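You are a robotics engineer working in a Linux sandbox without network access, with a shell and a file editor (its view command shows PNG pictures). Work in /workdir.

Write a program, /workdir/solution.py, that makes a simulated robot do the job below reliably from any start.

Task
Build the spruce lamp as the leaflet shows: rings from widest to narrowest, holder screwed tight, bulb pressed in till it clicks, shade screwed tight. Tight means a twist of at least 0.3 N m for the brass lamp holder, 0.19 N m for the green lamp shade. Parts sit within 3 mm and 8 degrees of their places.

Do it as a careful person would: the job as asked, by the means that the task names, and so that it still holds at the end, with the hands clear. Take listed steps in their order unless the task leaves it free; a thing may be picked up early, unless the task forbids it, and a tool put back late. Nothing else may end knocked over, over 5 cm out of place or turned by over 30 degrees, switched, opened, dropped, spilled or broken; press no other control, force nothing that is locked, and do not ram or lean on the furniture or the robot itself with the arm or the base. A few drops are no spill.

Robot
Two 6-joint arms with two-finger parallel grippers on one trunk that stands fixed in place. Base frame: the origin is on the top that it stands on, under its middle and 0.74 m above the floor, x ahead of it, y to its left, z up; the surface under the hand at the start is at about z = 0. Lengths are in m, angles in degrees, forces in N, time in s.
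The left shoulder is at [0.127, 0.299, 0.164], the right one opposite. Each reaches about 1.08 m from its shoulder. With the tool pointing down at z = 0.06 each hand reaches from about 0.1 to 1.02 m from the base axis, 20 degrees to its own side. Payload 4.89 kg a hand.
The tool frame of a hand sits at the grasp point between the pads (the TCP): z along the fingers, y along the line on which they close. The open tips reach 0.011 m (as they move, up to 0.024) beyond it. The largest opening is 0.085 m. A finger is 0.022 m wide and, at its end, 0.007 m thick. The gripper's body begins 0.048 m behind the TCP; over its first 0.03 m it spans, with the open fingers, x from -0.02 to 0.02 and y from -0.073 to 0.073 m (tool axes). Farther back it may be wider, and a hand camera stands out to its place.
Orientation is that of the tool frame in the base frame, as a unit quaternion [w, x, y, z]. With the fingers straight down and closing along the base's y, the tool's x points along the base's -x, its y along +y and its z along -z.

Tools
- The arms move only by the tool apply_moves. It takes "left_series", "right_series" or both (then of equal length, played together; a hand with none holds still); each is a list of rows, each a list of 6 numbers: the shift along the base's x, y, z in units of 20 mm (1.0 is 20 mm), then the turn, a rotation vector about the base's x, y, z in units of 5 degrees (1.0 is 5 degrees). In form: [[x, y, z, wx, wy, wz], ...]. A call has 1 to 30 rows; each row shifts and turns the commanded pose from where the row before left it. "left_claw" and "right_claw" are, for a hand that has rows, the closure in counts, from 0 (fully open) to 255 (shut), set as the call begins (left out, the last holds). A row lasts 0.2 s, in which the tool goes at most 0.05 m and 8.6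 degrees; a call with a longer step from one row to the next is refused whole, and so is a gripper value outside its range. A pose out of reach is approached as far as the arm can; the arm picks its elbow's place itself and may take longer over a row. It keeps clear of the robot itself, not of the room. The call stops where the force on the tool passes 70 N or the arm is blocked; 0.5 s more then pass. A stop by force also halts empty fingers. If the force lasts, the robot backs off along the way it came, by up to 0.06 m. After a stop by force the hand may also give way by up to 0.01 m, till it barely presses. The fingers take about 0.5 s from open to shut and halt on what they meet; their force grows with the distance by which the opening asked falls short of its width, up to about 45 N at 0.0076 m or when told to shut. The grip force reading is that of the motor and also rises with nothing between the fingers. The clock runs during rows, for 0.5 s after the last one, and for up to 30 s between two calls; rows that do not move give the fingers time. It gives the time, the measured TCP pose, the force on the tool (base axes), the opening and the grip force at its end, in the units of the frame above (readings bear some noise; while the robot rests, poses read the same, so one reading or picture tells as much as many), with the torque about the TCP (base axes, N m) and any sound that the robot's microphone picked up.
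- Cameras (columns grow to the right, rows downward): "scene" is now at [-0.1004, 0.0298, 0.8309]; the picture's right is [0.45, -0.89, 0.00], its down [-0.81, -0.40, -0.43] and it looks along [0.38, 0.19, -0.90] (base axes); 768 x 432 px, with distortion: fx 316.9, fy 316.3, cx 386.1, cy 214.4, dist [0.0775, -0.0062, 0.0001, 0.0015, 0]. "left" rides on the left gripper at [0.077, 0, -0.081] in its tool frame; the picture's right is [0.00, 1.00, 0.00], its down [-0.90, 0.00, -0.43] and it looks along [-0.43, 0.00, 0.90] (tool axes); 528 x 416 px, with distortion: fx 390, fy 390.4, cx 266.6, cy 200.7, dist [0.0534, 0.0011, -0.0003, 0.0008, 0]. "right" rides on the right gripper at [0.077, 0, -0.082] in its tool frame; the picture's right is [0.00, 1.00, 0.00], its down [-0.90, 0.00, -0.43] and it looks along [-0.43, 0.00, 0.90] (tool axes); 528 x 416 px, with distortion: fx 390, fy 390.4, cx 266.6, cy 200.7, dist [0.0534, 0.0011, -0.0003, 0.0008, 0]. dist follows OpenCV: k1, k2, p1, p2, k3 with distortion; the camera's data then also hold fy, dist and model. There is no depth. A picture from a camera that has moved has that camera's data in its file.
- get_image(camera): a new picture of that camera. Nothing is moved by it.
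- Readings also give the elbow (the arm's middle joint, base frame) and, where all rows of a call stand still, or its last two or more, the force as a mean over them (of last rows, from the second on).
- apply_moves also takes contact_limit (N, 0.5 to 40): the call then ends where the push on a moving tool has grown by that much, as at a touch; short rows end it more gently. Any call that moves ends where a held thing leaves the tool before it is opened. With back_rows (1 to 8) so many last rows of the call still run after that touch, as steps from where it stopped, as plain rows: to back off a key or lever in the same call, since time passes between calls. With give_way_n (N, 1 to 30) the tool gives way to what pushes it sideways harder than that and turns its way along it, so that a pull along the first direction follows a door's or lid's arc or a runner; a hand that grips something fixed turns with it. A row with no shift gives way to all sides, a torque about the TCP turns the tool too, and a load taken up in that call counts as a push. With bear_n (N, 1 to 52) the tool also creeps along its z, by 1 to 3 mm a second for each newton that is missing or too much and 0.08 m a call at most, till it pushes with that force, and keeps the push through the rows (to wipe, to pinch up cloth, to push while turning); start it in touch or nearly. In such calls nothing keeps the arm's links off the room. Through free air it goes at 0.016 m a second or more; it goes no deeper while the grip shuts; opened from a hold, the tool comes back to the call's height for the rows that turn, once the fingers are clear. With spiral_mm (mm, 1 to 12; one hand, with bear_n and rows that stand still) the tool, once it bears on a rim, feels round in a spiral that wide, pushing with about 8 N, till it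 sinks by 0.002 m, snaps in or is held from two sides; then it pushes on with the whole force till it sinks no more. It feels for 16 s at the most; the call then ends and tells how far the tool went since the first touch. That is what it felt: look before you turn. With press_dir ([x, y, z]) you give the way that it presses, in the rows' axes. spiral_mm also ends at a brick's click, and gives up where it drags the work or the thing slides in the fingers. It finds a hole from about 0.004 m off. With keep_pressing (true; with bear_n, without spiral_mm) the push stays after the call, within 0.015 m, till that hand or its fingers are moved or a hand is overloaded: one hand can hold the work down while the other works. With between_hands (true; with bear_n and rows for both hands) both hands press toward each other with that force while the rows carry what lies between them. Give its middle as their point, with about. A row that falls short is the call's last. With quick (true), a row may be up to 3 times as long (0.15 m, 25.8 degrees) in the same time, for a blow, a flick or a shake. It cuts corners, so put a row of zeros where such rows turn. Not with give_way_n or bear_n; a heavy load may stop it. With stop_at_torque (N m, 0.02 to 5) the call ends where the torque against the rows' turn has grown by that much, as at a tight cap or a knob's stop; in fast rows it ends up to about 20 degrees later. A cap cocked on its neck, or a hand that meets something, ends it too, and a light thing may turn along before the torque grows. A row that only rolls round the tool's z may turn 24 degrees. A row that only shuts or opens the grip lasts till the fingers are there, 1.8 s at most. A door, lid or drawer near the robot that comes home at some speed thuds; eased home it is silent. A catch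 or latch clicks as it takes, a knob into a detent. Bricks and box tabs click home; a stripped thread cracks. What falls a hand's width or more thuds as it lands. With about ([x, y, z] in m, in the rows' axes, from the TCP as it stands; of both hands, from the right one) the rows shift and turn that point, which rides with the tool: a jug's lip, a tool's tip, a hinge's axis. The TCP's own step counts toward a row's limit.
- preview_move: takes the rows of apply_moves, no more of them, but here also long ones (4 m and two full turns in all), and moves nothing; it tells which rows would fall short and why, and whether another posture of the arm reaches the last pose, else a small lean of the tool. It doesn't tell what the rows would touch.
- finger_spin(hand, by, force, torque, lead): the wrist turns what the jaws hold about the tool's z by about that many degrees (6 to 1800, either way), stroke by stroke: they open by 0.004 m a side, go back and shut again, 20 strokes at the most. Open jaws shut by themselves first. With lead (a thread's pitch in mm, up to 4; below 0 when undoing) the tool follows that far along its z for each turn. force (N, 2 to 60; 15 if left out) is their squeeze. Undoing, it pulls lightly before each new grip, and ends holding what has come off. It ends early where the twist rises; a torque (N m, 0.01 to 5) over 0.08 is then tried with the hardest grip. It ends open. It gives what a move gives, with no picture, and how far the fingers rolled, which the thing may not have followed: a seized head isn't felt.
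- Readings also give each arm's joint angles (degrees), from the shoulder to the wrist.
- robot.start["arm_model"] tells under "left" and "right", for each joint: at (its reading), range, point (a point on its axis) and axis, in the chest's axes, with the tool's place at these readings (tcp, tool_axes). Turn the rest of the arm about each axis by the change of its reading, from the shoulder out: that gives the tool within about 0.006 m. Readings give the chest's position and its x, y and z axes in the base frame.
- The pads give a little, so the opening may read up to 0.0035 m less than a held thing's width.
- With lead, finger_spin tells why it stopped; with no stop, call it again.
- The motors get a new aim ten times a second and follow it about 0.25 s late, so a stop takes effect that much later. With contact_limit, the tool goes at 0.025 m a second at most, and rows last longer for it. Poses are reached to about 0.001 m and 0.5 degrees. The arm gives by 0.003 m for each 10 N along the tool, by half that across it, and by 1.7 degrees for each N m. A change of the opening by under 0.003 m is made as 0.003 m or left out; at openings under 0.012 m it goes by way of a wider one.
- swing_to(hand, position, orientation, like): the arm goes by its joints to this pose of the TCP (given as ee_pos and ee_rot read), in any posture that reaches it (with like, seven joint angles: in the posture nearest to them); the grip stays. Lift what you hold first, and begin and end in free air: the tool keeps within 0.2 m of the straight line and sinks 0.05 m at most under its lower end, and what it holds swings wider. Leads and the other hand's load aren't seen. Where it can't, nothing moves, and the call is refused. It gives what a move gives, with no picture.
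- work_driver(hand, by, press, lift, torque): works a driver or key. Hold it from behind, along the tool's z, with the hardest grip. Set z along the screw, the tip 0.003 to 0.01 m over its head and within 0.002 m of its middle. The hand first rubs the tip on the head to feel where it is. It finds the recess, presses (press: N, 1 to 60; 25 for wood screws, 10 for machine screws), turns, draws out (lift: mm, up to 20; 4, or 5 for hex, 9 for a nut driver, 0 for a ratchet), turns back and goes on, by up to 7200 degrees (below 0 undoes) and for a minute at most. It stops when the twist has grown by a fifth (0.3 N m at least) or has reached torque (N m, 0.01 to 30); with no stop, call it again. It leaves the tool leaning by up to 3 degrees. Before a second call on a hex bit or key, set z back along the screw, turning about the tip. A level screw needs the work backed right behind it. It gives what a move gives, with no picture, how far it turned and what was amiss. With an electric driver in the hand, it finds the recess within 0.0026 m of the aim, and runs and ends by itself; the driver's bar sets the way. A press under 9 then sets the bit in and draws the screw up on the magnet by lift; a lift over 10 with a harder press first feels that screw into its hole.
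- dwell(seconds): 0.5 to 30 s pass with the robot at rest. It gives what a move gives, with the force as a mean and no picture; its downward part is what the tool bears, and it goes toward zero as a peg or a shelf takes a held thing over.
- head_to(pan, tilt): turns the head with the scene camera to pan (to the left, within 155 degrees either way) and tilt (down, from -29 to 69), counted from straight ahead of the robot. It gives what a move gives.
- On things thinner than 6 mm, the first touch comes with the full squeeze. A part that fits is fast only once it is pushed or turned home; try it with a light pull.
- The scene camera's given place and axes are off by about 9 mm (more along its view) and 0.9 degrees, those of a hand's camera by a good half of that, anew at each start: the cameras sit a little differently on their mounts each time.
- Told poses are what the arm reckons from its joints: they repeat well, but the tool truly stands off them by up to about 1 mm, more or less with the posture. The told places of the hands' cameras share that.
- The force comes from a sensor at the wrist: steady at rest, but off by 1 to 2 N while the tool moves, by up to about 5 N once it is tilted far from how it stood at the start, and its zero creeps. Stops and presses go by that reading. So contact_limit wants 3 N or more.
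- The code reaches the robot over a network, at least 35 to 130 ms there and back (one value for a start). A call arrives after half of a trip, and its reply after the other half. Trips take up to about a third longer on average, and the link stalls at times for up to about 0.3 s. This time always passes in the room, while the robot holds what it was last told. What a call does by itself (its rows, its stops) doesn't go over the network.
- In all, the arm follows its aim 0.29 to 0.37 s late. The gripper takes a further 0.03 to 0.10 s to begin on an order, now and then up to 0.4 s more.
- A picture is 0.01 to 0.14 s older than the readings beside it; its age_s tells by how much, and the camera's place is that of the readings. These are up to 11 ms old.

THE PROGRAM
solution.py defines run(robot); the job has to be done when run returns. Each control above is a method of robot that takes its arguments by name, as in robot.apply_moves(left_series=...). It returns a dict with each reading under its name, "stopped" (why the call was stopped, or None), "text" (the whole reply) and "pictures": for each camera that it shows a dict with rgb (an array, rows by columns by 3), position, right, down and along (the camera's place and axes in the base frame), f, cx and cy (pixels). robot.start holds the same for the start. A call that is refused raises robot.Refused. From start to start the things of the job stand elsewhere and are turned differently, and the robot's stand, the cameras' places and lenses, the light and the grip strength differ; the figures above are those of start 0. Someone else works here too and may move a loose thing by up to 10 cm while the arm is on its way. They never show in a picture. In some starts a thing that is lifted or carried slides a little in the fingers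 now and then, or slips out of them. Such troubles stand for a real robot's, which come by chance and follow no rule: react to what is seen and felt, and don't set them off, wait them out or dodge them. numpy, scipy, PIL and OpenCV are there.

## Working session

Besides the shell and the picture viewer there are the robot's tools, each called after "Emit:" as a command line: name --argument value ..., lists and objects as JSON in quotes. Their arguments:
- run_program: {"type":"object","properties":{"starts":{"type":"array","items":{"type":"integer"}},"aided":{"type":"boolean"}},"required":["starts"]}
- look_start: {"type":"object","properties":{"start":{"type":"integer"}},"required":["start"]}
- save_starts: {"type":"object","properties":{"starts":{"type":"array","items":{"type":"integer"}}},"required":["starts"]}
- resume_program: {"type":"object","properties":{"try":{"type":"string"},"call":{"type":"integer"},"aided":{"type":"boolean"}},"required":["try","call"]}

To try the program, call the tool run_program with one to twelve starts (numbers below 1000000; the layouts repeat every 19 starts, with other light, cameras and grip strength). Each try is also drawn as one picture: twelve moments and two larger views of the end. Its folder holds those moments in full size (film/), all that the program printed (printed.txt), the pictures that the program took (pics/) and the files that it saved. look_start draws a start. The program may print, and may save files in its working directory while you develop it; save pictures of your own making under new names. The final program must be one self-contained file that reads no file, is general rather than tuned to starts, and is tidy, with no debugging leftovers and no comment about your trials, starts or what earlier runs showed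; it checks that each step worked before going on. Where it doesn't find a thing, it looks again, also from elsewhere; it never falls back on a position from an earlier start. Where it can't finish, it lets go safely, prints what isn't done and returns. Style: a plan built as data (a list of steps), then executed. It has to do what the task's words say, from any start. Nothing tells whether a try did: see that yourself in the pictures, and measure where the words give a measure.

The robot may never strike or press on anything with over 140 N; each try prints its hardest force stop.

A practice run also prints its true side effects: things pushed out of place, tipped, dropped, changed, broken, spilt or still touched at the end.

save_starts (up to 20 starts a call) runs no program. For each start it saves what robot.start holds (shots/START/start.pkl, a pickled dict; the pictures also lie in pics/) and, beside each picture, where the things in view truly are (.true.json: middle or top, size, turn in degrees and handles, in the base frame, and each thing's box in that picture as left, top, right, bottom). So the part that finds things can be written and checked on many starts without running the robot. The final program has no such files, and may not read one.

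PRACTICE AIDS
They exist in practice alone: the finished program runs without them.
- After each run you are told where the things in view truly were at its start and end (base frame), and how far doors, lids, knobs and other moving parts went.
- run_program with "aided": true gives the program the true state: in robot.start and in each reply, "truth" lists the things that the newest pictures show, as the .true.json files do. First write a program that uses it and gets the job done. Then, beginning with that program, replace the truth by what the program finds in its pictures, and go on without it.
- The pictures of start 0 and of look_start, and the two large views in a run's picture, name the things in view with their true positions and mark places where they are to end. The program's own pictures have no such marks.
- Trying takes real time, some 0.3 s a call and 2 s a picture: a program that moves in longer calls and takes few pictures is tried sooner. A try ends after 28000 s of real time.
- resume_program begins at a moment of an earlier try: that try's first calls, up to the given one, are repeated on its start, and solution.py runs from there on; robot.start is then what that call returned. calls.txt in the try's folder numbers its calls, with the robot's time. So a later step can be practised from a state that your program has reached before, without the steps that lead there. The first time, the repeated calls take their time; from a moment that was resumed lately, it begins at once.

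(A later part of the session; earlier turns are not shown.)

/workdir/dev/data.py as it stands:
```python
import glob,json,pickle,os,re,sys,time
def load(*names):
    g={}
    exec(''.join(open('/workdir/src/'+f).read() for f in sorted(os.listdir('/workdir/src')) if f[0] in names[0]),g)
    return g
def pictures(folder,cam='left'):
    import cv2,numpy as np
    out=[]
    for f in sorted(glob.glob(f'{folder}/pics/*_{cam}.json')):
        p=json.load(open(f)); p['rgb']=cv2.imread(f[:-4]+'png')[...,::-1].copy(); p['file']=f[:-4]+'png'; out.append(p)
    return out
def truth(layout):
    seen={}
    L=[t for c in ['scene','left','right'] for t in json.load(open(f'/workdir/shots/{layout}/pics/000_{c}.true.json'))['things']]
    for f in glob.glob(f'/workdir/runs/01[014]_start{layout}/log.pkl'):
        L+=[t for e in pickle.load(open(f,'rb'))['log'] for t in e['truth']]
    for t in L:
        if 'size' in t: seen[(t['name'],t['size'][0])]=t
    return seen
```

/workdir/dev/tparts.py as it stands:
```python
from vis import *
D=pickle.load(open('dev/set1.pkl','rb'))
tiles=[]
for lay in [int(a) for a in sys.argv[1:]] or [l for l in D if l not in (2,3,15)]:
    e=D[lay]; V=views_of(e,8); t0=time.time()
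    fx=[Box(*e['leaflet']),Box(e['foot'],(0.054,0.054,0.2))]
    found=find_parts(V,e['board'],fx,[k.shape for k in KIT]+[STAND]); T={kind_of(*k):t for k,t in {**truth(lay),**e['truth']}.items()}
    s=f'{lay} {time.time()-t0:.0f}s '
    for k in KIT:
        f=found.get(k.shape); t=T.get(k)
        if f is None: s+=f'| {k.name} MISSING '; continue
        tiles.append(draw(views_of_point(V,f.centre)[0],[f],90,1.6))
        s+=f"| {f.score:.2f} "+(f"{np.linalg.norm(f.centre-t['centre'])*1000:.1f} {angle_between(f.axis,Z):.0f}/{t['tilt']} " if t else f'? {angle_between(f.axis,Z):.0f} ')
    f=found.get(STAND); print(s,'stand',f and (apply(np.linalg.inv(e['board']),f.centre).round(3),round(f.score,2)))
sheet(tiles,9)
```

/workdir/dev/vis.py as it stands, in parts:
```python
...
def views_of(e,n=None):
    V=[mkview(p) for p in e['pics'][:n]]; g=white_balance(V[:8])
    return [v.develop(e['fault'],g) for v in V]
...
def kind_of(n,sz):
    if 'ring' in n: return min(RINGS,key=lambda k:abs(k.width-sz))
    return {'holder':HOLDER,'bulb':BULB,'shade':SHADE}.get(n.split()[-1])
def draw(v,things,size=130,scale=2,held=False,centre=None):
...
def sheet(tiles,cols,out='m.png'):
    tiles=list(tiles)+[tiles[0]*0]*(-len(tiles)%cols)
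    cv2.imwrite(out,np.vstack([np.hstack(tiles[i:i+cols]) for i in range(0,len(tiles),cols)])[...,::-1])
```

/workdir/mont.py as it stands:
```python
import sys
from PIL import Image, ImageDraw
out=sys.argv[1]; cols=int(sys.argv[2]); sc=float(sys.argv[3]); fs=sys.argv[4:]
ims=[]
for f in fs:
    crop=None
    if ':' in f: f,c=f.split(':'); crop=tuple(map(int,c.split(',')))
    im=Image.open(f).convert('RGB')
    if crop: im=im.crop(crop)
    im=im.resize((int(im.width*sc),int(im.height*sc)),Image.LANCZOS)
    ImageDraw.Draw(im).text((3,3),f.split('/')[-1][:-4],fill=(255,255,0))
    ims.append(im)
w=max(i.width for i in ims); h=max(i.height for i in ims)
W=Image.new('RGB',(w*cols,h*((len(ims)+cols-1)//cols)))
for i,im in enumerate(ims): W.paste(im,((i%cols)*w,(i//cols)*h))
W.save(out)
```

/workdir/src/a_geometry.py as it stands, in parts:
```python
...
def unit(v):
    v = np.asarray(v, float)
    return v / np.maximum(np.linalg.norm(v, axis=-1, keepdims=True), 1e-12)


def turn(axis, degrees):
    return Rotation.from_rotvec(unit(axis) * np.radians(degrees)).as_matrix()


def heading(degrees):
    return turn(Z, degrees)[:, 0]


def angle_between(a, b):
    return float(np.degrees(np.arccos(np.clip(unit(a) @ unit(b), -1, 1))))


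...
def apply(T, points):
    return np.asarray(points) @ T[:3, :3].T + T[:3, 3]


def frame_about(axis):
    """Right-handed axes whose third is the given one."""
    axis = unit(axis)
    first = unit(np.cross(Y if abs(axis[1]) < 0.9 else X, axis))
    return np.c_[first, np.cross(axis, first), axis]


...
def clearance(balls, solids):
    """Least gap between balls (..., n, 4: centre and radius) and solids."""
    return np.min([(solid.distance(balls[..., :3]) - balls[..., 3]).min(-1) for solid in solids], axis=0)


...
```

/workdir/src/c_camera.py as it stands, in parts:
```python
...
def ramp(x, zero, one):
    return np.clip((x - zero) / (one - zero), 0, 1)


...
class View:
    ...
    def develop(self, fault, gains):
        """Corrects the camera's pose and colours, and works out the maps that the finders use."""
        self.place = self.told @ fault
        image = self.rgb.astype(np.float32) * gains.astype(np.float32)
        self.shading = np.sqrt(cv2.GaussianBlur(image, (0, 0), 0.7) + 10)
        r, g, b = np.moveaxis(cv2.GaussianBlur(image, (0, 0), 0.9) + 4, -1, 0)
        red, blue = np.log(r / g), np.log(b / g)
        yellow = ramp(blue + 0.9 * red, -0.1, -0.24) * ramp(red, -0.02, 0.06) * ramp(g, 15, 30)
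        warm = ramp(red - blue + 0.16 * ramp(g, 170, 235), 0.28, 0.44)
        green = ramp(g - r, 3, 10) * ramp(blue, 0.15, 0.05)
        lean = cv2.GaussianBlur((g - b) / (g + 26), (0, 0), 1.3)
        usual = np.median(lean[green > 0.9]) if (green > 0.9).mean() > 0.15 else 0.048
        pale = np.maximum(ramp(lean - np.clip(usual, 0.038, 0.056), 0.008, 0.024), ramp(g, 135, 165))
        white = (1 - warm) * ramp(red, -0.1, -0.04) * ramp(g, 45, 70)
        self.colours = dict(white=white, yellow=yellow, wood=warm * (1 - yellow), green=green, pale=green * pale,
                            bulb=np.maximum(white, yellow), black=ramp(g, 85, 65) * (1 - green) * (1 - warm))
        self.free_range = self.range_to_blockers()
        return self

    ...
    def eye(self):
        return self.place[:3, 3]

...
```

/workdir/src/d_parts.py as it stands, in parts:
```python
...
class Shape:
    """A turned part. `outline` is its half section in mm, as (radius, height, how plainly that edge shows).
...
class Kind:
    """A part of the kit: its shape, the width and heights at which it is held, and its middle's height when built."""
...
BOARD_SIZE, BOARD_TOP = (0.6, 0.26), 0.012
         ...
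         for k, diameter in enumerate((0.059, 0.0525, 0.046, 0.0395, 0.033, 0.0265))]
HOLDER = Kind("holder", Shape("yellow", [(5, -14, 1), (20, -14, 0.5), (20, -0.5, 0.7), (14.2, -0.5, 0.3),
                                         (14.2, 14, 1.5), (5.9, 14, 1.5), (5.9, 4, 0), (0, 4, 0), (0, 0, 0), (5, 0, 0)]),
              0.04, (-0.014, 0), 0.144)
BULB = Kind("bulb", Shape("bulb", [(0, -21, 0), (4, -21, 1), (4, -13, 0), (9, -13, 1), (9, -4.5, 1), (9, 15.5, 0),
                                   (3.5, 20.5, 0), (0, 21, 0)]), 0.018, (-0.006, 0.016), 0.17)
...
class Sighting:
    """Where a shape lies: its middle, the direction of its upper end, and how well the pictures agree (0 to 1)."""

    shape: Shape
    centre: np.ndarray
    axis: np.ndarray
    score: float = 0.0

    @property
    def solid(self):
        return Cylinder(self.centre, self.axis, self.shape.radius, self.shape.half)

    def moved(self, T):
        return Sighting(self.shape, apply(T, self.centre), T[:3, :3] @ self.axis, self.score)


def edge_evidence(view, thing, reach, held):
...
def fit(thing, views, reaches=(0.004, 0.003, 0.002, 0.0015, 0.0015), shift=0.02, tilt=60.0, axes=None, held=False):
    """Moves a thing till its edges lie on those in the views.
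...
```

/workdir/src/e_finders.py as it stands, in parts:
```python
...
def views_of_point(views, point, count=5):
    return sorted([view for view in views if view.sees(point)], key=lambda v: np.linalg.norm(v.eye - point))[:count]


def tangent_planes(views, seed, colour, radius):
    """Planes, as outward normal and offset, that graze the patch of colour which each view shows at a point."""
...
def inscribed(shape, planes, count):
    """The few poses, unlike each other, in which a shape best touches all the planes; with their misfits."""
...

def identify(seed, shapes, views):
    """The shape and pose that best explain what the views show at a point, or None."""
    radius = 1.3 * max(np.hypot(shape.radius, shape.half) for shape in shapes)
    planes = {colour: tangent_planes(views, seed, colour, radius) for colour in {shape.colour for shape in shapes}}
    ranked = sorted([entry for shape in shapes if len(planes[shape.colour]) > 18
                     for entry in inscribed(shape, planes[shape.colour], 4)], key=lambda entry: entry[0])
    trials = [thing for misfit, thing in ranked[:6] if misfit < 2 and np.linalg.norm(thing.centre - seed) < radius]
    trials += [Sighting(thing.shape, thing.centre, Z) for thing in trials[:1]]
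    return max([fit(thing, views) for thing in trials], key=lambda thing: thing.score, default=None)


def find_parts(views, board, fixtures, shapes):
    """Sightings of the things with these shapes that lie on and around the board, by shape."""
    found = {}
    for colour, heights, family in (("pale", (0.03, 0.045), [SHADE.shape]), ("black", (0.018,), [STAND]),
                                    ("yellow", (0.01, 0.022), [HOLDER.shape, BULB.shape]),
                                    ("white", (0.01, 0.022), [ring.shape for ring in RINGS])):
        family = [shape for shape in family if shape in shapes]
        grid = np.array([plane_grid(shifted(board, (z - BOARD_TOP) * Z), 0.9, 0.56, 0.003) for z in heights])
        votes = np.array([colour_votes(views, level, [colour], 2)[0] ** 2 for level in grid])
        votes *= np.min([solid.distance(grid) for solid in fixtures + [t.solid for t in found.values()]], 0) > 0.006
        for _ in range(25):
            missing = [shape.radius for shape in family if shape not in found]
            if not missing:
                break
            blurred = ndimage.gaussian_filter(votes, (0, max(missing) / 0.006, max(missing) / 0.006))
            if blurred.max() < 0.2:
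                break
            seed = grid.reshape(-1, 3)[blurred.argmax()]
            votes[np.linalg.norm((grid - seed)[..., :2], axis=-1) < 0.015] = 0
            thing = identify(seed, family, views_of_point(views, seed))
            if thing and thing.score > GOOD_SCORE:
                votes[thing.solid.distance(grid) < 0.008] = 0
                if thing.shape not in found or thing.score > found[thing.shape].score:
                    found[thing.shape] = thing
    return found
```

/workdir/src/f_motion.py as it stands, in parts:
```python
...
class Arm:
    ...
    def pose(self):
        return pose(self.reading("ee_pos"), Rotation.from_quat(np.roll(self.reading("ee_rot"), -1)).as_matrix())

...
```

View /workdir/m.png

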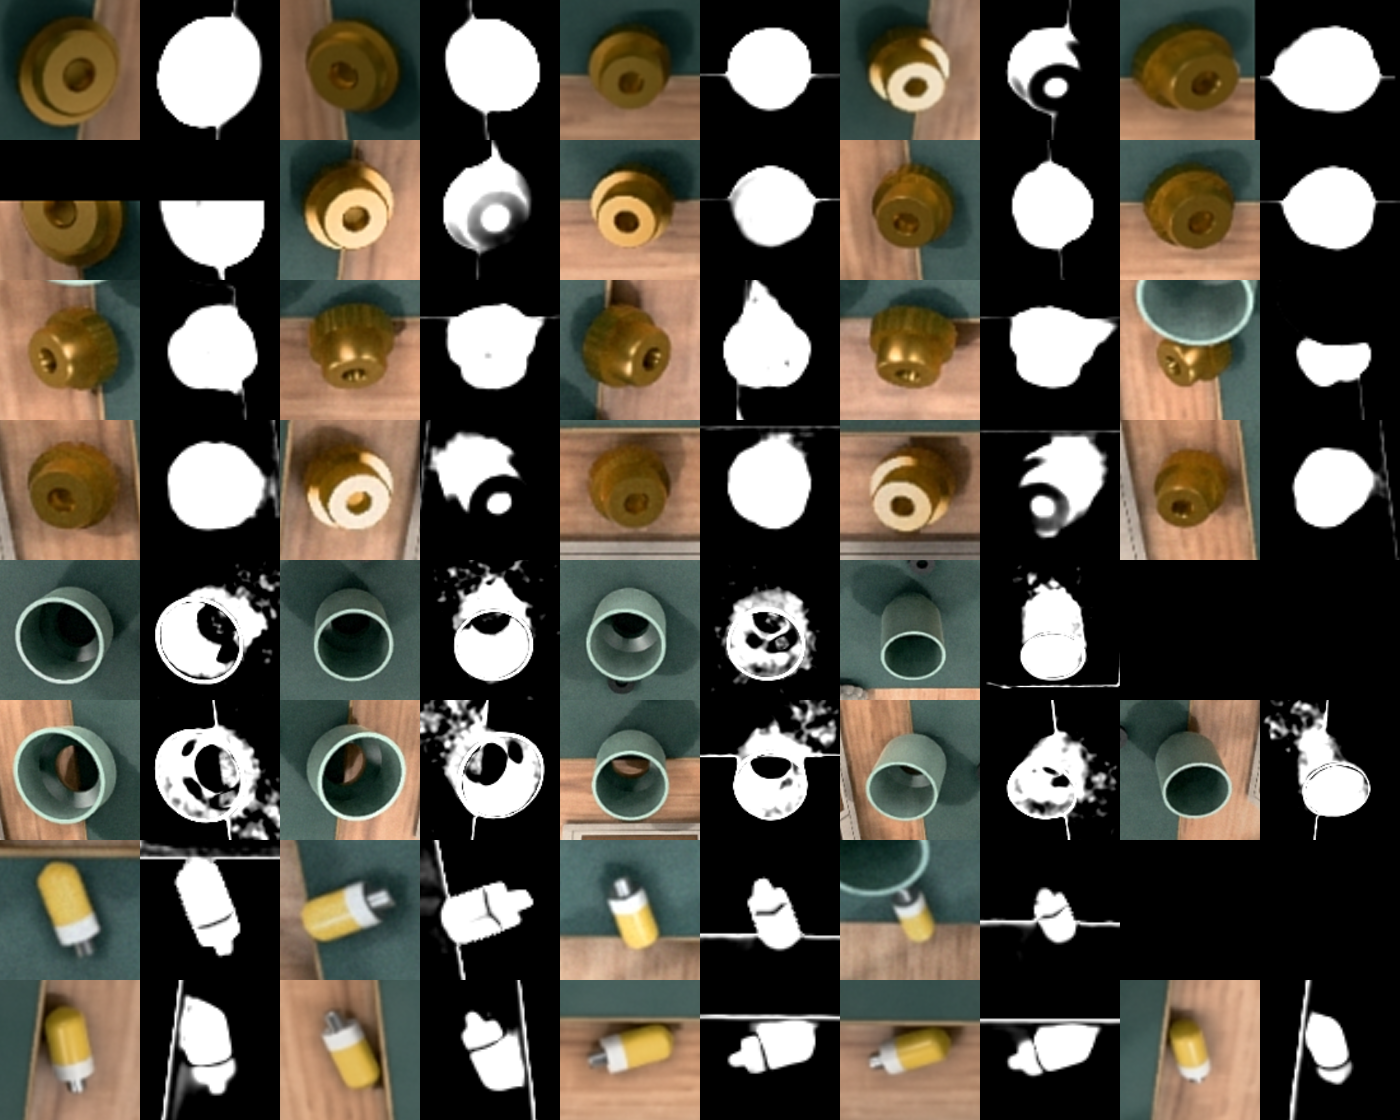

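```bash
cd /workdir; python - <<'E'
p='src/c_camera.py'; s=open(p).read()
s=s.replace('''        yellow = ramp(blue + 0.9 * red, -0.1, -0.24) * ramp(red, -0.02, 0.06) * ramp(g, 15, 30)
        warm = ramp(red - blue + 0.16 * ramp(g, 170, 235), 0.28, 0.44)''','''        glare = ramp(g, 170, 235)
        yellow = ramp(blue + 0.9 * red - 0.08 * glare, -0.1, -0.24) * ramp(red, -0.02, 0.06) * ramp(g, 15, 30)
        warm = ramp(red - blue + 0.16 * glare, 0.28, 0.44)''')
s=s.replace('''        white = (1 - warm) * ramp(red, -0.1, -0.04) * ramp(g, 45, 70)
        self.colours = dict(white=white, yellow=yellow, wood=warm * (1 - yellow), green=green, pale=green * pale,
                            bulb=np.maximum(white, yellow), black=ramp(g, 85, 65) * (1 - green) * (1 - warm))''','''        white = (1 - warm) * ramp(red, -0.1, -0.04) * ramp(g, 45, 70)
        white, yellow = [cv2.morphologyEx(mask, cv2.MORPH_OPEN, disc) for mask in (white, yellow)]
        self.colours = dict(white=white, yellow=yellow, wood=warm * (1 - yellow), green=green, pale=green * pale,
                            bulb=cv2.morphologyEx(np.maximum(white, yellow), cv2.MORPH_CLOSE, disc),
                            black=ramp(g, 85, 65) * (1 - green) * (1 - warm))''').replace("        white, yellow = [","        disc = cv2.getStructuringElement(cv2.MORPH_ELLIPSE, (5, 5))\n        white, yellow = [")
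open(p,'w').write(s)
p='src/d_parts.py'; s=open(p).read()
s=s.replace('''    def moved(self, T):''','''    @property
    def rims(self):
        """Points on all its round edges, as balls without size."""
        circle = np.array([heading(angle) for angle in range(0, 360, 15)])
        points = np.vstack([r * circle + h * Z for r, h in self.shape.corners])
        return np.c_[apply(pose(self.centre, frame_about(self.axis)), points), np.zeros(len(points))]

    def moved(self, T):''')
open(p,'w').write(s)
p='src/e_finders.py'; s=open(p).read()
a=s.index('def identify'); b=s.index('def find_parts')
s=s[:a]+'''def fit_level(thing, views, height, reaches=(0.004, 0.003, 0.002, 0.0015), slack=0.0001):
    """Fits a thing that stands upright with its middle at a known height."""
    return fit(Sighting(thing.shape, np.r_[thing.centre[:2], height], Z), views, reaches,
               shift=(0.02, 0.02, slack), tilt=0.01, axes=np.eye(3))


def fit_resting(trials, views, supports):
    """The best fit from several first guesses, preferring poses that rest on the supports."""
    def merit(thing):
        return thing.score - 0.15 * ramp(abs(clearance(thing.rims, supports)), 0.001, 0.006)

    best = max([fit(thing, views) for thing in trials], key=merit)
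    nudged = [Sighting(best.shape, best.centre + 0.002 * way, unit(best.axis + 0.15 * lean))
              for way, lean in zip((Z, -Z, X, -X, Y, -Y), (0 * Z, 0 * Z, X, -X, Y, -Y))]
    best = max([best] + [fit(thing, views) for thing in nudged], key=merit)
    for height in (0, BOARD_TOP):
        level = fit_level(best, views, height + best.shape.half, (0.008, 0.005, 0.003, 0.002, 0.0015, 0.0015))
        if merit(level) + 0.04 * (best.axis[2] > 0.99) > merit(best):
            best = level
    return best


def identify(seed, shapes, views, supports):
    """The shape and pose that best explain what the views show at a point, or None."""
    radius = 1.3 * max(np.hypot(shape.radius, shape.half) for shape in shapes)
    planes = {colour: tangent_planes(views, seed, colour, radius) for colour in {shape.colour for shape in shapes}}
    ranked = sorted([entry for shape in shapes if len(planes[shape.colour]) > 18
                     for entry in inscribed(shape, planes[shape.colour], 12)], key=lambda entry: entry[0])
    trials = [thing for misfit, thing in ranked[:12] if misfit < 2 and np.linalg.norm(thing.centre - seed) < radius]
    return fit_resting(trials, views, supports) if trials else None


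'''+s[b:]
s=s.replace('views_of_point(views, seed))','views_of_point(views, seed), fixtures)')
open(p,'w').write(s)
E
sed -i "s/fx=\[Box(\*e\['leaflet'\]),Box(e\['foot'\],(0.054,0.054,0.2))\]/fx=[Box(*e['leaflet']),Box(e['foot'],(0.054,0.054,0.2)),Box(pose(-Z),(3,3,1)),Box(shifted(e['board'],-0.006*Z),(0.3,0.13,0.006))]/" dev/tparts.py
sed -i 's/> 0.006$/> 0.005/' src/e_finders.py; python dev/tparts.py
```

```text
1 12s | 0.76 0.7 0/0 | 0.80 0.6 19/18 | 0.75 0.9 0/0 | 0.83 0.7 2/0 | 0.74 0.8 0/0 | 0.74 0.9 0/0 | 0.63 1.1 0/0 | 0.79 1.1 89/90 | 0.67 0.9 0/0  stand (array([-0.13, -0.06,  0.  ]), 0.67)
0 9s | 0.80 1.2 0/0 | 0.82 0.2 0/0 | 0.82 1.3 26/24 | 0.79 0.2 0/0 | 0.80 0.3 0/0 | 0.79 0.4 0/0 | 0.66 0.2 0/0 | 0.80 0.5 89/90 | 0.64 0.8 0/0  stand (array([-0.13, -0.06,  0.  ]), 0.74)
14 9s | 0.74 0.6 0/0 | 0.71 1.1 0/0 | 0.74 0.6 0/0 | 0.71 0.7 0/0 | 0.71 0.5 0/0 | 0.72 0.6 0/0 | 0.62 0.9 0/0 | 0.68 0.8 91/90 | 0.69 0.4 0/0  stand (array([-0.13, -0.06,  0.  ]), 0.65)
16 8s | 0.79 1.4 23/22 | 0.71 0.3 17/17 | 0.74 1.4 0/0 | 0.76 0.7 0/0 | 0.79 1.3 35/33 | 0.79 0.6 0/0 | 0.49 3.1 16/19 | 0.76 0.3 89/90 | 0.72 1.1 0/0  stand (array([-0.13, -0.06,  0.  ]), 0.74)
18 8s | 0.76 0.3 20/19 | 0.74 0.6 26/25 | 0.76 0.4 0/0 | 0.76 0.4 0/0 | 0.74 0.6 0/0 | 0.75 0.5 0/0 | 0.67 0.5 0/0 | 0.79 1.3 90/90 | 0.62 2.1 52/52  stand (array([-0.13, -0.06,  0.  ]), 0.7)
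5 8s | 0.65 0.5 0/0 | 0.63 0.6 0/0 | 0.63 0.1 0/0 | 0.70 0.2 26/25 | 0.63 0.2 0/0 | 0.61 1.6 85/90 | 0.64 0.5 0/0 | 0.72 1.0 92/90 | 0.55 0.8 0/0  stand (array([-0.13, -0.06,  0.  ]), 0.57)
6 8s | 0.72 0.2 0/0 | 0.69 0.4 1/0 | 0.78 0.5 0/0 | 0.72 0.0 0/0 | 0.74 0.5 0/0 | 0.76 0.2 0/0 | 0.54 6.5 160/37 | 0.80 1.0 89/90 | 0.73 0.3 0/0  stand (array([-0.13, -0.06,  0.  ]), 0.63)
7 8s | 0.79 0.7 17/17 | 0.69 1.0 25/24 | 0.75 1.2 34/32 | 0.73 0.4 4/0 | 0.73 0.3 0/0 | 0.74 1.0 1/0 | 0.67 0.6 0/0 | 0.78 1.3 90/90 | 0.61 1.1 51/50  stand (array([-0.13, -0.06,  0.  ]), 0.7)
8 8s | 0.77 0.8 0/0 | 0.80 1.1 22/21 | 0.80 ? 19 | 0.73 0.9 0/0 | 0.74 0.2 0/0 | 0.66 2.5 79/90 | 0.62 0.6 0/0 | 0.78 1.1 90/90 | 0.75 0.9 0/0  stand (array([-0.13, -0.06,  0.  ]), 0.67)
9 7s | 0.71 0.6 21/21 | 0.64 0.5 22/21 | 0.74 0.6 1/0 | 0.79 0.7 30/29 | 0.74 1.3 3/0 | 0.69 0.7 0/0 | 0.65 0.9 0/0 | 0.72 2.0 101/90 | 0.73 0.8 0/0  stand (array([-0.13, -0.06,  0.  ]), 0.55)
```

```bash
cd /workdir; cat > dev/t.py <<'E'
from vis import *
D=pickle.load(open('dev/set1.pkl','rb'))
tiles=[]
for lay in [6,16]:
    k=HOLDER; e=D[lay]; V=views_of(e); T={kind_of(*k):t for k,t in {**truth(lay),**e['truth']}.items()}
    c=np.array(T[k]['centre']); W=views_of_point(V,c,5); W8=views_of_point(V[:8],c)
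    f=max([fit(Sighting(k.shape,c,turn(Z,y)@turn(Y,T[k]['tilt'])@Z),W,shift=0.0007,tilt=3) for y in range(0,360,15)],key=lambda f:f.score)
    g=fit(f,W8); print(f.score,(f.centre-c)*1000,angle_between(f.axis,Z),g.score,(g.centre-c)*1000,angle_between(g.axis,Z))
    for v in W:
        n=0.07*390/np.linalg.norm(v.eye-c)*1.1; tiles.append(draw(v,[f],n,320.01/n))
sheet(tiles,5)
E
python dev/t.py
```

```text
0.6455817427357627 [-0.17  0.61 -0.01] 38.56321454077888 0.6265994017974753 [-0.1   0.64 -0.37] 39.82769812713279
0.5539425391796649 [ 0.71 -0.5  -0.25] 18.352327616289575 0.5384186147518835 [ 0.85 -0.64 -0.43] 18.107415329894355
```

View /workdir/m.png

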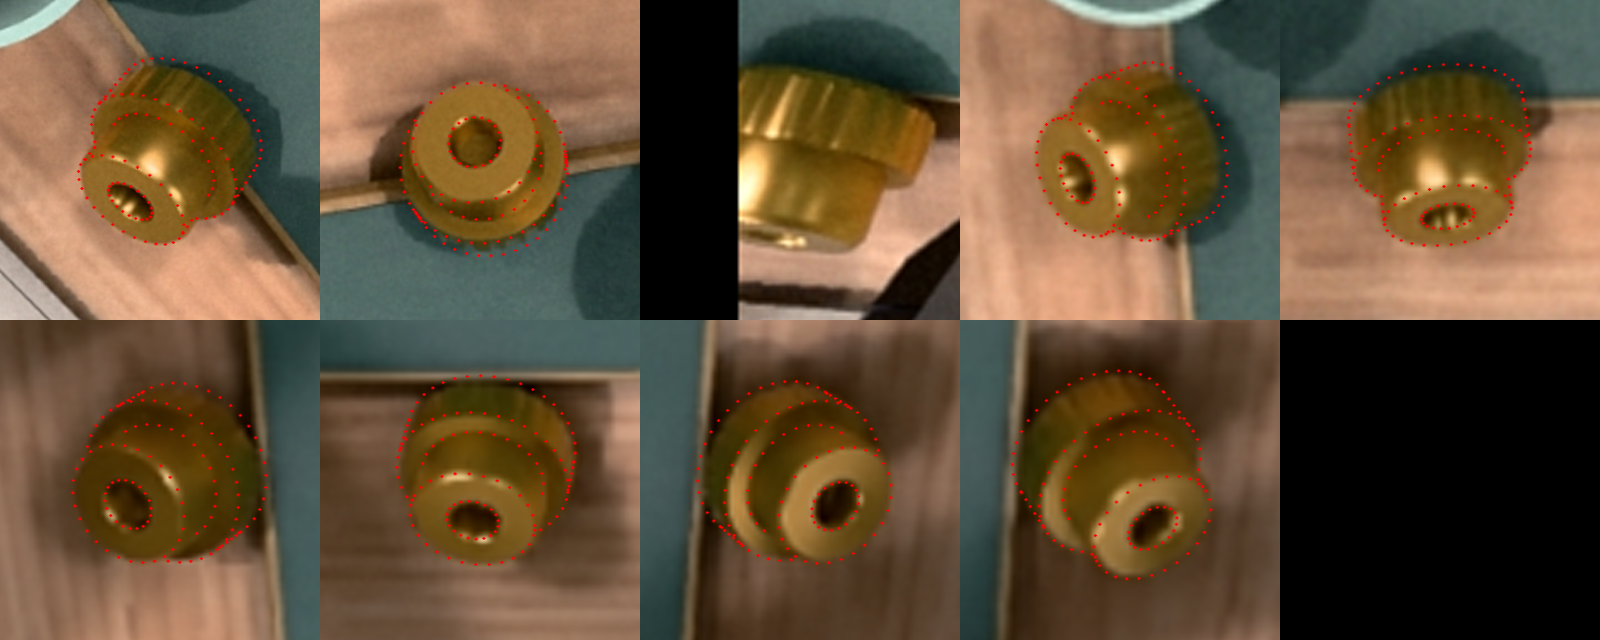

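```bash
cd /workdir; python - <<'E'
p='src/d_parts.py'; s=open(p).read()
a=s.index('HOLDER = Kind'); b=s.index('BULB = Kind')
s=s[:a]+'''HOLDER = Kind("holder", Shape("yellow", [(5, -14, 1), (14, -14, 0), (14, -11.8, 0), (19.7, -11.8, 0.5),
                                         (19.9, -0.7, 0.7), (14.2, -0.7, 0.3), (14.1, 14, 1.5), (5.9, 14, 1.5),
                                         (5.9, 4, 0), (0, 4, 0), (0, 0, 0), (5, 0, 0)]), 0.04, (-0.012, 0), 0.144)
'''+s[b:]
open(p,'w').write(s)
E
python dev/t.py; python dev/tparts.py 6 16 14 18 8 | cut -d'|' -f1,8-; python dev/tune.py | grep holder
```

```text
0.7469646405274321 [-0.15  0.52  0.1 ] 38.07110465457867 0.6974591096013508 [-0.16  0.57 -0.24] 39.3013044627667
0.5257414596044461 [ 0.56 -0.36 -0.26] 18.757092143880712 0.49995047274668486 [ 0.74 -0.67 -0.41] 18.294480244094153
6 11s | 0.70 0.6 39/37 | 0.80 1.0 90/90 | 0.73 0.3 0/0  stand (array([-0.13, -0.06,  0.  ]), 0.63)
16 9s | 0.50 1.5 18/19 | 0.77 0.3 89/90 | 0.72 1.1 0/0  stand (array([-0.13, -0.06,  0.  ]), 0.74)
14 9s | 0.67 0.9 0/0 | 0.67 0.7 90/90 | 0.69 0.4 0/0  stand (array([-0.13, -0.06,  0.  ]), 0.65)
18 9s | 0.72 0.4 0/0 | 0.79 1.4 88/90 | 0.62 2.1 52/52  stand (array([-0.13, -0.06,  0.  ]), 0.7)
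8 8s | 0.62 0.4 0/0 | 0.78 1.1 90/90 | 0.75 0.9 0/0  stand (array([-0.13, -0.06,  0.  ]), 0.67)
holder 7 0.734 [(5.0, -14.0, 0), (14.0, -14.0, 0), (14.0, -11.8, 0), (19.4, -11.7, 18), (19.9, -0.7, 38), (14.7, -0.7, 6), (13.7, 14.0, 109), (5.9, 14.0, 86), (5.9, 4.0, 0), (0.0, 4.0, 0), (0.0, 0.0, 0), (5.0, 0.0, 0)]
```

```bash
cd /workdir; cat dev/e7.py dev/e8.py dev/e9.py | cut -c1-220; sed -n 1,60p runs/009_start14/printed.txt | cut -c1-200
```

```text
import time
def roll(b,h,deg,per,**k):
    n=int(np.ceil(abs(deg)/per)); z=b.pose(h)[1][:,2]
    return b.call('apply_moves',**{h+'_series':[[0,0,0,0,0,-deg/n/5]]*n},**k)
def screw(b,h,name,w,top):
    total=0
    for k in range(7):
        q=joints(b,h)[5]
        r=roll(b,h,q+165,18,bear_n=3,stop_at_torque=0.12); total+=q-joints(b,h)[5]; print(total,brief(r))
        truth(b,name)
        if r['stopped']: break
        b.grip(h,claw(w+0.012),1); print(brief(b.last))
        roll(b,h,-330,22); b.grip(h,255,1); print(brief(b.last))
    for k in range(20):
        r=roll(b,h,2,2); print(joints(b,h)[5],r['left_ft_torque'],r['left_force'],[l for l in r['text'].split('\n') if ':' not in l or 'sound' in l])
        if r['left_ft_torque'][2]>top: break
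    truth(b,name)
    b.grip(h,claw(w+0.015),2); print(brief(b.last))
    truth(b,name)
def run(robot):
    b=Bot(robot); h='left'; F=np.array([0.348,0.306,0.144])
    b.last=robot.apply_moves(left_series=[[0]*6])
    b.move('right',[0.30,0.08,0.25])
    p,R=b.pose(h)
    r=b.move(h,p-[0,0,0.02],R,step=0.002,contact_limit=4); print(brief(r))
    screw(b,h,'holder',0.04,0.5)
    b.move(h,b.pose(h)[0]+[0,0,0.06])
    jmove(b,h,F+[0,0,0.07],down(-20)); b.pic(h,'holder_on')
    c=np.array([0.466,0.176,0]); R=down(59-90)
    jmove(b,h,c+[0,0,0.2],R); b.grip(h,claw(0.06),1)
    b.move(h,c+[0,0,0.07],R); b.pic(h,'b_pre')
    b.move(h,c+[0,0,0.004+tip(0.042)],R,step=0.01,contact_limit=6); b.grip(h,claw(0.037),1); b.pic(h,'b_grip')
    b.move(h,c+[0,0,0.1],R)
    c=np.array([0.47,0.35,0.012]); R=down(-60-90+180)
    b.move(h,c+[0,0,0.1],R)
    b.move(h,c+[0,0,0.004+tip(0.042)],R,step=0.01,contact_limit=4); b.grip(h,claw(0.06),1); b.pic(h,'b_rel')
    b.move(h,c+[0,0,0.06],R); b.pic(h,'b_rel2'); truth(b,'bulb')
import time
def roll(b,h,deg,per,**k):
    n=int(np.ceil(abs(deg)/per)); z=b.pose(h)[1][:,2]
    return b.call('apply_moves',**{h+'_series':[[0,0,0,0,0,-deg/n/5]]*n},**k)
def screw(b,h,name,w,top):
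    total=0
    for k in range(7):
        q=joints(b,h)[5]
        r=roll(b,h,q+165,18,bear_n=3,stop_at_torque=0.12); total+=q-joints(b,h)[5]; print(total,brief(r))
        truth(b,name)
        if r['stopped']: break
        b.grip(h,claw(w+0.012),1); print(brief(b.last))
        roll(b,h,-330,22); b.grip(h,255,1); print(brief(b.last))
    for k in range(20):
        r=roll(b,h,2,2); print(joints(b,h)[5],r['left_ft_torque'],r['left_force'],[l for l in r['text'].split('\n') if ':' not in l or 'sound' in l])
        if r['left_ft_torque'][2]>top: break
    truth(b,name)
    b.grip(h,claw(w+0.015),2); print(brief(b.last))
    truth(b,name)

def run(robot):
    b=Bot(robot); h='left'; F=np.array([0.348,0.306,0.158])
    b.last=robot.apply_moves(left_series=[[0]*6])
    c=np.array([0.464,0.173,0]); R=down(-121); a=np.array([np.cos(np.radians(59)),np.sin(np.radians(59)),0]); o=np.cross(a,Z)
    c=c+0.003*a
    b.move(h,b.pose(h)[0]+[0,0,0.12])
    jmove(b,h,c+[0,0,0.2],R); b.grip(h,claw(0.034),1)
    b.move(h,c+[0,0,0.07],R); b.pic(h,'b_pre')
    b.move(h,c+0.003*o+[0,0,0.014+tip(0.034)],R,step=0.01,contact_limit=6)
    b.move(h,c+0.013*o+[0,0,0.014+tip(0.034)],R,step=0.004); b.pic(h,'b_sweep')
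    b.move(h,c+0.013*o+[0,0,0.002+tip(0.018)],R,step=0.005,contact_limit=6)
    b.grip(h,255,1); b.pic(h,'b_grip')
    b.move(h,c+[0,0,0.25],R); truth(b,'bulb')
    R=down(35)@rot([0,1,0],90); plug=np.array([-0.024,0,tip(0.018)-0.007])
    jmove(b,h,F+[0,0,0.08]-R@plug,R); b.pic(h,'b_over'); t=truth(b,'bulb')
    d=F-t[0][1]; d[2]=0; print('corr',d)
    b.move(h,b.pose(h)[0]+d+[0,0,-0.075],R); b.pic(h,'b_near'); b.pic('right','b_side'); truth(b,'bulb')
    r=b.move(h,b.pose(h)[0]+[0,0,-0.016],R,step=0.002,contact_limit=4); print(brief(r)); truth(b,'bulb'); b.pic(h,'b_touch')
    for k in range(12):
        r=b.call('apply_moves',left_series=[[0,0,-0.05,0,0,0]]); print(brief(r))
        if 'click' in r['text'] or r['left_force'][2]>45: print(r['text'],r.keys()); break
    truth(b,'bulb'); b.pic(h,'b_in'); b.pic('right','b_side2')
    b.grip(h,claw(0.04),1)
    b.move(h,b.pose(h)[0]+[0,0,0.06],R); truth(b,'bulb')
    R=down(-20)
    jmove(b,h,F+[0,0,0.08],R); b.pic(h,'b_done')
    b.move('right',[0.30,-0.1,0.3])
    c=np.array([0.349,0.152,0]); R=down(40)
    jmove(b,h,c+[0,0,0.24],R); b.grip(h,0,1)
    b.move(h,c+[0,0,0.11],R); b.pic(h,'s_pre')
    b.move(h,c+[0,0,0.062],R,step=0.01,contact_limit=6); b.grip(h,claw(0.051),1); b.pic(h,'s_grip')
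    b.move(h,c+[0,0,0.27],R); R=down(-20)
    jmove(b,h,F*[1,1,0]+[0,0,0.27],R); b.pic(h,'s_over'); t=truth(b,'shade')
    b.move(h,F+[0,0,0.056],R); b.pic(h,'s_near')
    b.move('right',[0.30,0.08,0.25]); b.pic('right','s_side')
    r=b.move(h,F+[0,0,0.03],R,step=0.002,contact_limit=4); print(brief(r)); truth(b,'shade')
    screw(b,h,'shade',0.056,0.33)
    b.move(h,b.pose(h)[0]+[0,0,0.08]); b.pic(h,'s_done'); b.pic('right','s_side2')
left -> [0.4695 0.3496 0.1917] err [-0.3 -0.1  0.4] 0.1 [-9.2, -9.5, 0.0, 121.9, 112.6, 89.7, 20.6] F [-0.2, 0.1, -1.0]
jmove [ -9.2  -9.5 121.9 112.6  89.7  20.6] [  15.   -1.  113.  112.   90. -106.]
left -> [0.4651 0.1758 0.2001] err [-0.4  0.2  0.1] 0.3 [14.7, -1.3, 0.0, 113.3, 112.0, 90.2, -106.3] F [0.0, 0.2, -0.3]
left grip 153 0.0339 0.1
left -> [0.4659 0.1759 0.07  ] err [0.4 0.3 0. ] 0.5 [14.4, 9.6, 0.0, 124.0, 133.5, 89.7, -106.6] F [-0.3, -0.2, -0.3]
left -> [0.4681 0.1738 0.0375] err [-0.  -0.2  0.2] 0.3 [14.9, 13.9, 0.0, 125.4, 139.2, 90.2, -106.2] F [0.0, 0.1, -0.1]
left -> [0.4767 0.1693 0.0367] err [ 0.   0.4 -0.6] 0.1 [15.1, 15.1, 0.0, 123.9, 138.9, 90.2, -105.9] F [-0.4, 0.2, -0.3]
STOP apply_moves stopped in row 3 (left hand): the force on the tool changed by as much as was asked; the commanded pose now lies on the row's line, as far along as the tool got
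left -> [0.4766 0.1686 0.0296] err [-0.1 -0.3  3.2] 0.3 [15.2, 16.0, 0.0, 124.1, 140.0, 90.2, -105.8] F [-0.1, -0.1, 0.5]
left grip 255 0.0175 50.1
left -> [0.4648 0.1758 0.2495] err [-0.7  0.2 -0.5] 0.3 [14.5, -3.6, 0.0, 107.8, 104.2, 89.7, -106.5] F [0.0, -0.4, -0.5]
TRUTH [('yellow push-in bulb', [0.464, 0.173, 0.228], 149.0, 91)]
jmove [  14.5   -3.6  107.8  104.2   89.7 -106.5] [-19.  20. 101.  31.  74.   0.]
left -> [0.3627 0.3161 0.2623] err [0.5 0.1 0.3] 0.4 [-19.6, 20.3, 0.0, 100.6, 30.6, 74.3, -0.2] F [0.4, 1.9, -0.4]
TRUTH [('yellow push-in bulb', [0.345, 0.304, 0.259], -5.0, 0)]
corr [0.003 0.002 0.   ]
left -> [0.3654 0.3184 0.1868] err [-0.3  0.3 -0.5] 0.4 [-19.4, 26.7, 0.0, 104.1, 41.0, 74.7, 0.2] F [0.4, 1.8, 0.0]
TRUTH [('yellow push-in bulb', [0.348, 0.306, 0.184], -5.0, 0)]
STOP apply_moves stopped in row 8 (left hand): the force on the tool changed by as much as was asked; the commanded pose now lies on the row's line, as far along as the tool got
left -> [0.3655 0.3182 0.1744] err [ 0.1 -0.2  3.6] 0.3 [-19.7, 27.8, 0.0, 104.8, 42.7, 74.4, 0.1] F [0.7, 1.3, 1.5]
clock: 253.0 | left_ee_pos: [0.3655, 0.3182, 0.1744] | left_ee_rot: [-0.674, -0.215, 0.674, -0.214] | left_force: [0.7, 1.3, 1.5] | left_ft_torque: [-0.06, -0.02, 0.11] | left_gripper_width: 0.0175 | 
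TRUTH [('yellow push-in bulb', [0.348, 0.306, 0.171], -5.0, 0)]
clock: 254.2 | left_ee_pos: [0.3654, 0.3182, 0.1743] | left_ee_rot: [0.674, 0.214, -0.674, 0.214] | left_force: [0.8, 1.7, 4.2] | left_ft_torque: [-0.11, 0.03, 0.14] | left_gripper_width: 0.0175 | lef
clock: 255.1 | left_ee_pos: [0.3653, 0.3182, 0.1742] | left_ee_rot: [0.675, 0.215, -0.672, 0.214] | left_force: [1.0, 1.7, 8.0] | left_ft_torque: [-0.15, 0.08, 0.15] | left_gripper_width: 0.0175 | lef
clock: 256.0 | left_ee_pos: [0.3652, 0.3181, 0.1741] | left_ee_rot: [0.676, 0.214, -0.671, 0.214] | left_force: [1.2, 1.7, 11.8] | left_ft_torque: [-0.18, 0.15, 0.13] | left_gripper_width: 0.0175 | le
clock: 256.9 | left_ee_pos: [0.365, 0.3181, 0.1739] | left_ee_rot: [0.677, 0.214, -0.67, 0.215] | left_force: [1.7, 2.1, 15.7] | left_ft_torque: [-0.23, 0.2, 0.18] | left_gripper_width: 0.0175 | left_
clock: 257.8 | left_ee_pos: [0.3654, 0.3181, 0.1735] | left_ee_rot: [0.678, 0.214, -0.669, 0.215] | left_force: [2.4, 2.0, 19.4] | left_ft_torque: [-0.27, 0.24, 0.18] | left_gripper_width: 0.0175 | le
clock: 258.8 | left_ee_pos: [0.3655, 0.3182, 0.1728] | left_ee_rot: [0.678, 0.214, -0.669, 0.216] | left_force: [2.8, 2.0, 21.4] | left_ft_torque: [-0.21, 0.17, 0.2] | left_gripper_width: 0.0175 | lef
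clock: 259.7 | left_ee_pos: [0.3654, 0.3182, 0.1729] | left_ee_rot: [0.678, 0.213, -0.67, 0.216] | left_force: [2.3, 2.3, 24.5] | left_ft_torque: [-0.24, 0.13, 0.22] | left_gripper_width: 0.0175 | lef
clock: 260.6 | left_ee_pos: [0.3654, 0.3182, 0.1728] | left_ee_rot: [0.678, 0.214, -0.669, 0.216] | left_force: [2.6, 2.2, 28.1] | left_ft_torque: [-0.28, 0.18, 0.22] | left_gripper_width: 0.0175 | le
clock: 261.5 | left_ee_pos: [0.3653, 0.3182, 0.1726] | left_ee_rot: [0.68, 0.212, -0.667, 0.216] | left_force: [3.3, 2.4, 31.5] | left_ft_torque: [-0.36, 0.27, 0.22] | left_gripper_width: 0.0175 | lef
clock: 262.4 | left_ee_pos: [0.3653, 0.3182, 0.1725] | left_ee_rot: [0.68, 0.213, -0.667, 0.216] | left_force: [3.1, 2.2, 31.4] | left_ft_torque: [-0.35, 0.27, 0.19] | left_gripper_width: 0.0175 | lef
clock: 263.4 | left_ee_pos: [0.3653, 0.3181, 0.1722] | left_ee_rot: [0.682, 0.213, -0.665, 0.218] | left_force: [3.3, 2.5, 34.4] | left_ft_torque: [-0.45, 0.39, 0.25] | left_gripper_width: 0.0175 | le
clock: 264.3 | left_ee_pos: [0.3652, 0.3181, 0.1715] | left_ee_rot: [0.683, 0.212, -0.664, 0.218] | left_force: [3.7, 2.4, 36.9] | left_ft_torque: [-0.51, 0.47, 0.23] | left_gripper_width: 0.0175 | le
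TRUTH [('yellow push-in bulb', [0.348, 0.306, 0.17], -7.0, 0)]
left grip 135 0.0402 0.2
left -> [0.3649 0.318  0.2225] err [-0.3 -0.1 -9. ] 2.0 [-19.5, 22.6, 0.0, 102.7, 37.2, 74.6, 0.6] F [-0.3, 2.1, 0.4]
TRUTH [('yellow push-in bulb', [0.348, 0.306, 0.17], -7.0, 0)]
jmove [-19.5  22.6 102.7  37.2  74.6   0.6] [ -4. -29. 127.  98.  90. -24.]
left -> [0.3482 0.3053 0.2377] err [ 0.2 -0.7 -0.3] 0.4 [-3.7, -29.5, 0.0, 127.5, 98.3, 90.2, -23.6] F [-0.1, -0.2, -0.6]
right -> [ 0.2999 -0.0997  0.2996] err [-0.1  0.3 -0.4] 0.4 [0.1, -35.7, 0.0, 133.7, 98.1, 39.8, -89.7] F [0.7, 1.1, 2.1]
jmove [ -3.8 -29.5 127.5  98.3  90.2 -23.6] [ 23. -15. 119. 104.  90.  63.]
left -> [0.3488 0.1522 0.2405] err [-0.2  0.2  0.5] 0.4 [22.9, -15.3, 0.0, 118.9, 103.9, 90.0, 62.9] F [0.6, 0.5, -0.4]
left grip 0 0.0846 0.2
left -> [0.349  0.1523 0.11  ] err [0.  0.3 0. ] 0.2 [22.9, -5.9, 0.0, 132.7, 126.9, 90.0, 62.8] F [-0.5, -0.2, -0.5]
left -> [0.3489 0.1519 0.0618] err [-0.1 -0.1 -0.2] 0.1 [23.0, 0.2, 0.0, 136.4, 136.6, 90.0, 62.9] F [0.2, 0.2, -0.2]
left grip 102 0.0562 20.6
left -> [0.3489 0.1517 0.2692] err [-0.1 -0.3 -0.8] 0.2 [23.0, -15.8, 0.0, 114.8, 98.9, 90.0, 63.0] F [0.2, 0.0, -1.0]
jmove [ 23.  -15.8 114.8  98.9  90.   63. ] [ -4. -30. 123.  93.  90. -24.]
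left -> [0.3486 0.3062 0.2692] err [ 0.6  0.2 -0.8] 0.2 [-4.1, -29.9, 0.0, 123.0, 93.1, 90.0, -24.0] F [0.0, -0.5, -0.9]
TRUTH [('green lamp shade', [0.349, 0.306, 0.249], -49.0, 0)]
left -> [0.3478 0.3063 0.2142] err [-0.2  0.3  0.2] 0.2 [-4.1, -28.9, 0.0, 130.7, 101.8, 90.0, -24.0] F [-0.4, 0.0, -0.4]
right -> [0.2995 0.08   0.2496] err [-0.5  0.  -0.4] 0.2 [32.9, -3.3, 0.0, 130.3, 159.5, 50.0, -44.9] F [0.6, 0.5, 1.7]
STOP apply_moves stopped in row 10 (left hand): the force on the tool changed by as much as was asked; the commanded pose now lies on the row's line, as far along as the tool got
left -> [0.3472 0.3061 0.1995] err [-0.8  0.1 11.5] 0.1 [-4.1, -28.3, 0.0, 132.6, 104.3, 90.0, -23.9] F [-0.2, -1.0, 0.3]
clock: 301.7 | left_ee_pos: [0.3472, 0.3061, 0.1995] | left_ee_rot: [0.0, 0.173, 0.985, 0.0] | left_force: [-0.2, -1.0, 0.3] | left_ft_torque: [0.04, 0.0, 0.04] | left_gripper_width: 0.0562 | left_gra
TRUTH [('green lamp shade', [0.348, 0.306, 0.179], -49.0, 0)]
141.6 clock: 304.9 | left_ee_pos: [0.3479, 0.3062, 0.1984] | left_ee_rot: [0.001, 0.987, 0.162, 0.002] | left_force: [2.3, -1.6, 2.4] | left_ft_torque: [-0.1, -0.02, 0.08] | left_gripper_width: 0.0562
TRUTH [('green lamp shade', [0.348, 0.306, 0.178], 169.0, 0)]
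left grip 50 0.069 0.1cat: dev/e9.py: No such file or directory
```

```bash
cd /workdir; tail -12 runs/008_start14/printed.txt | cut -c1-200; grep -E "^[0-9.-]+ (clock|\[)" runs/008_start14/printed.txt | cut -c1-170 | head -30; python mont.py m.png 3 0.8 $(ls runs/008_start14/b_*.png runs/008_start14/holder_on.png runs/009_start14/b_near.png runs/009_start14/s_done.png 2>/dev/null | head -6); ls runs/008_start14 runs/009_start14
```

```text
left -> [0.4664 0.1766 0.1999] err [ 0.4  0.6 -0.1] 0.5 [14.3, -1.3, 0.0, 113.4, 112.1, 89.6, -16.3] F [-0.1, 0.0, -0.2]
left grip 75 0.0601 0.0
left -> [0.4655 0.1758 0.0702] err [-0.5 -0.2  0.2] 0.2 [14.7, 9.5, 0.0, 124.2, 133.9, 90.1, -16.5] F [-0.3, 0.3, 0.1]
STOP apply_moves stopped in row 5 (left hand): the force on the tool changed by as much as was asked; the commanded pose now lies on the row's line, as far along as the tool got
left -> [0.4658 0.1755 0.031 ] err [-0.2 -0.5  4.6] 0.2 [14.7, 14.3, 0.0, 126.3, 140.8, 90.2, -16.4] F [-0.2, 0.1, 1.2]
left grip 144 0.0374 2.8
left -> [0.4651 0.1754 0.096 ] err [-0.9 -0.6 -4. ] 0.7 [14.4, 6.9, 0.0, 122.2, 128.5, 89.4, -16.8] F [-0.1, 0.1, -0.8]
left -> [0.4699 0.3494 0.1126] err [-0.1 -0.6  0.6] 0.4 [-9.3, -2.9, 0.0, 129.5, 126.7, 89.6, 21.0] F [0.0, -0.4, -0.8]
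left -> [0.4702 0.3506 0.0381] err [ 0.2  0.6 -0.3] 0.4 [-9.1, 6.6, 0.0, 134.9, 141.9, 90.1, 20.7] F [-0.4, -0.1, 0.2]
left grip 75 0.0601 0.1
left -> [0.4695 0.3498 0.0715] err [-0.5 -0.2 -0.5] 0.4 [-9.2, 1.9, 0.0, 132.7, 134.7, 89.7, 20.6] F [0.2, 0.0, -0.8]
TRUTH [('yellow push-in bulb', [0.464, 0.173, 0.009], 149.0, 90)]
121.30000000000001 clock: 136.9 | left_ee_pos: [0.3482, 0.3053, 0.1594] | left_ee_rot: [-0.002, 0.986, 0.164, -0.001] | left_force: [-3.4, 0.9, 0.4] | left_ft_torque: [0.
451.00000000000006 clock: 150.1 | left_ee_pos: [0.3486, 0.3061, 0.1581] | left_ee_rot: [-0.002, 0.986, 0.166, 0.001] | left_force: [-1.0, 0.1, 3.7] | left_ft_torque: [-0.
781.1000000000001 clock: 161.5 | left_ee_pos: [0.3487, 0.3062, 0.1562] | left_ee_rot: [-0.003, 0.987, 0.163, 0.0] | left_force: [-0.6, -0.6, 3.2] | left_ft_torque: [0.09,
1067.4 clock: 174.2 | left_ee_pos: [0.3486, 0.306, 0.1548] | left_ee_rot: [-0.002, 0.855, 0.519, 0.001] | left_force: [0.4, 0.2, -0.4] | left_ft_torque: [0.01, 0.03, -0.1
-122.6 [0.02, 0.09, 0.17] [1.1, -0.6, -0.1] []
-124.5 [0.01, 0.04, 0.21] [0.5, -0.5, 0.0] []
-126.5 [-0.02, 0.1, 0.24] [0.7, -0.4, -0.5] []
-128.6 [-0.01, -0.08, 0.2] [-0.9, 0.1, 0.0] []
-130.5 [-0.06, 0.02, 0.27] [0.1, -0.2, 0.1] []
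-132.7 [-0.05, 0.02, 0.3] [-0.2, -0.3, 0.1] []
-134.5 [-0.01, 0.05, 0.28] [0.2, -0.4, -0.3] []
-136.7 [0.06, 0.06, 0.29] [0.5, -0.5, -0.2] []
-138.2 [-0.07, -0.02, 0.34] [0.0, 0.2, -0.4] []
-140.4 [-0.08, 0.06, 0.27] [0.7, 0.3, -0.2] []
-142.9 [0.02, -0.06, 0.19] [-0.1, -0.4, -0.1] []
-144.9 [-0.06, -0.06, 0.04] [-0.3, 0.2, -0.2] []
-146.9 [0.04, 0.02, 0.0] [0.2, -0.2, 0.1] []
-148.5 [-0.02, -0.01, 0.32] [0.2, 0.1, -0.2] []
-150.5 [-0.02, -0.06, 0.37] [-0.1, -0.1, 0.1] []
-152.5 [0.01, 0.05, 0.4] [0.7, -0.6, -0.2] []
-154.4 [-0.01, 0.02, 0.43] [0.7, -0.5, 0.0] []
-156.3 [-0.02, -0.03, 0.43] [0.1, -0.6, 0.0] []
-158.1 [0.0, -0.07, 0.47] [0.0, -0.5, -0.3] []
-160.3 [-0.07, -0.01, 0.51] [0.1, -0.4, 0.2] []
runs/008_start14:
b_grip.pkl
b_grip.png
b_pre.pkl
b_pre.png
b_rel.pkl
b_rel.png
b_rel2.pkl
b_rel2.png
calls.txt
film
film.png
holder_on.pkl
holder_on.png
pics
printed.txt
solution.py

runs/009_start14:
b_done.pkl
b_done.png
b_grip.pkl
b_grip.png
b_in.pkl
b_in.png
b_near.pkl
b_near.png
b_over.pkl
b_over.png
b_pre.pkl
b_pre.png
b_side.pkl
b_side.png
b_side2.pkl
b_side2.png
b_sweep.pkl
b_sweep.png
b_touch.pkl
b_touch.png
calls.txt
film
film.png
pics
printed.txt
s_done.pkl
s_done.png
s_grip.pkl
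s_grip.png
s_near.pkl
s_near.png
s_over.pkl
s_over.png
s_pre.pkl
s_pre.png
s_side.pkl
s_side.png
s_side2.pkl
s_side2.png
solution.py
```

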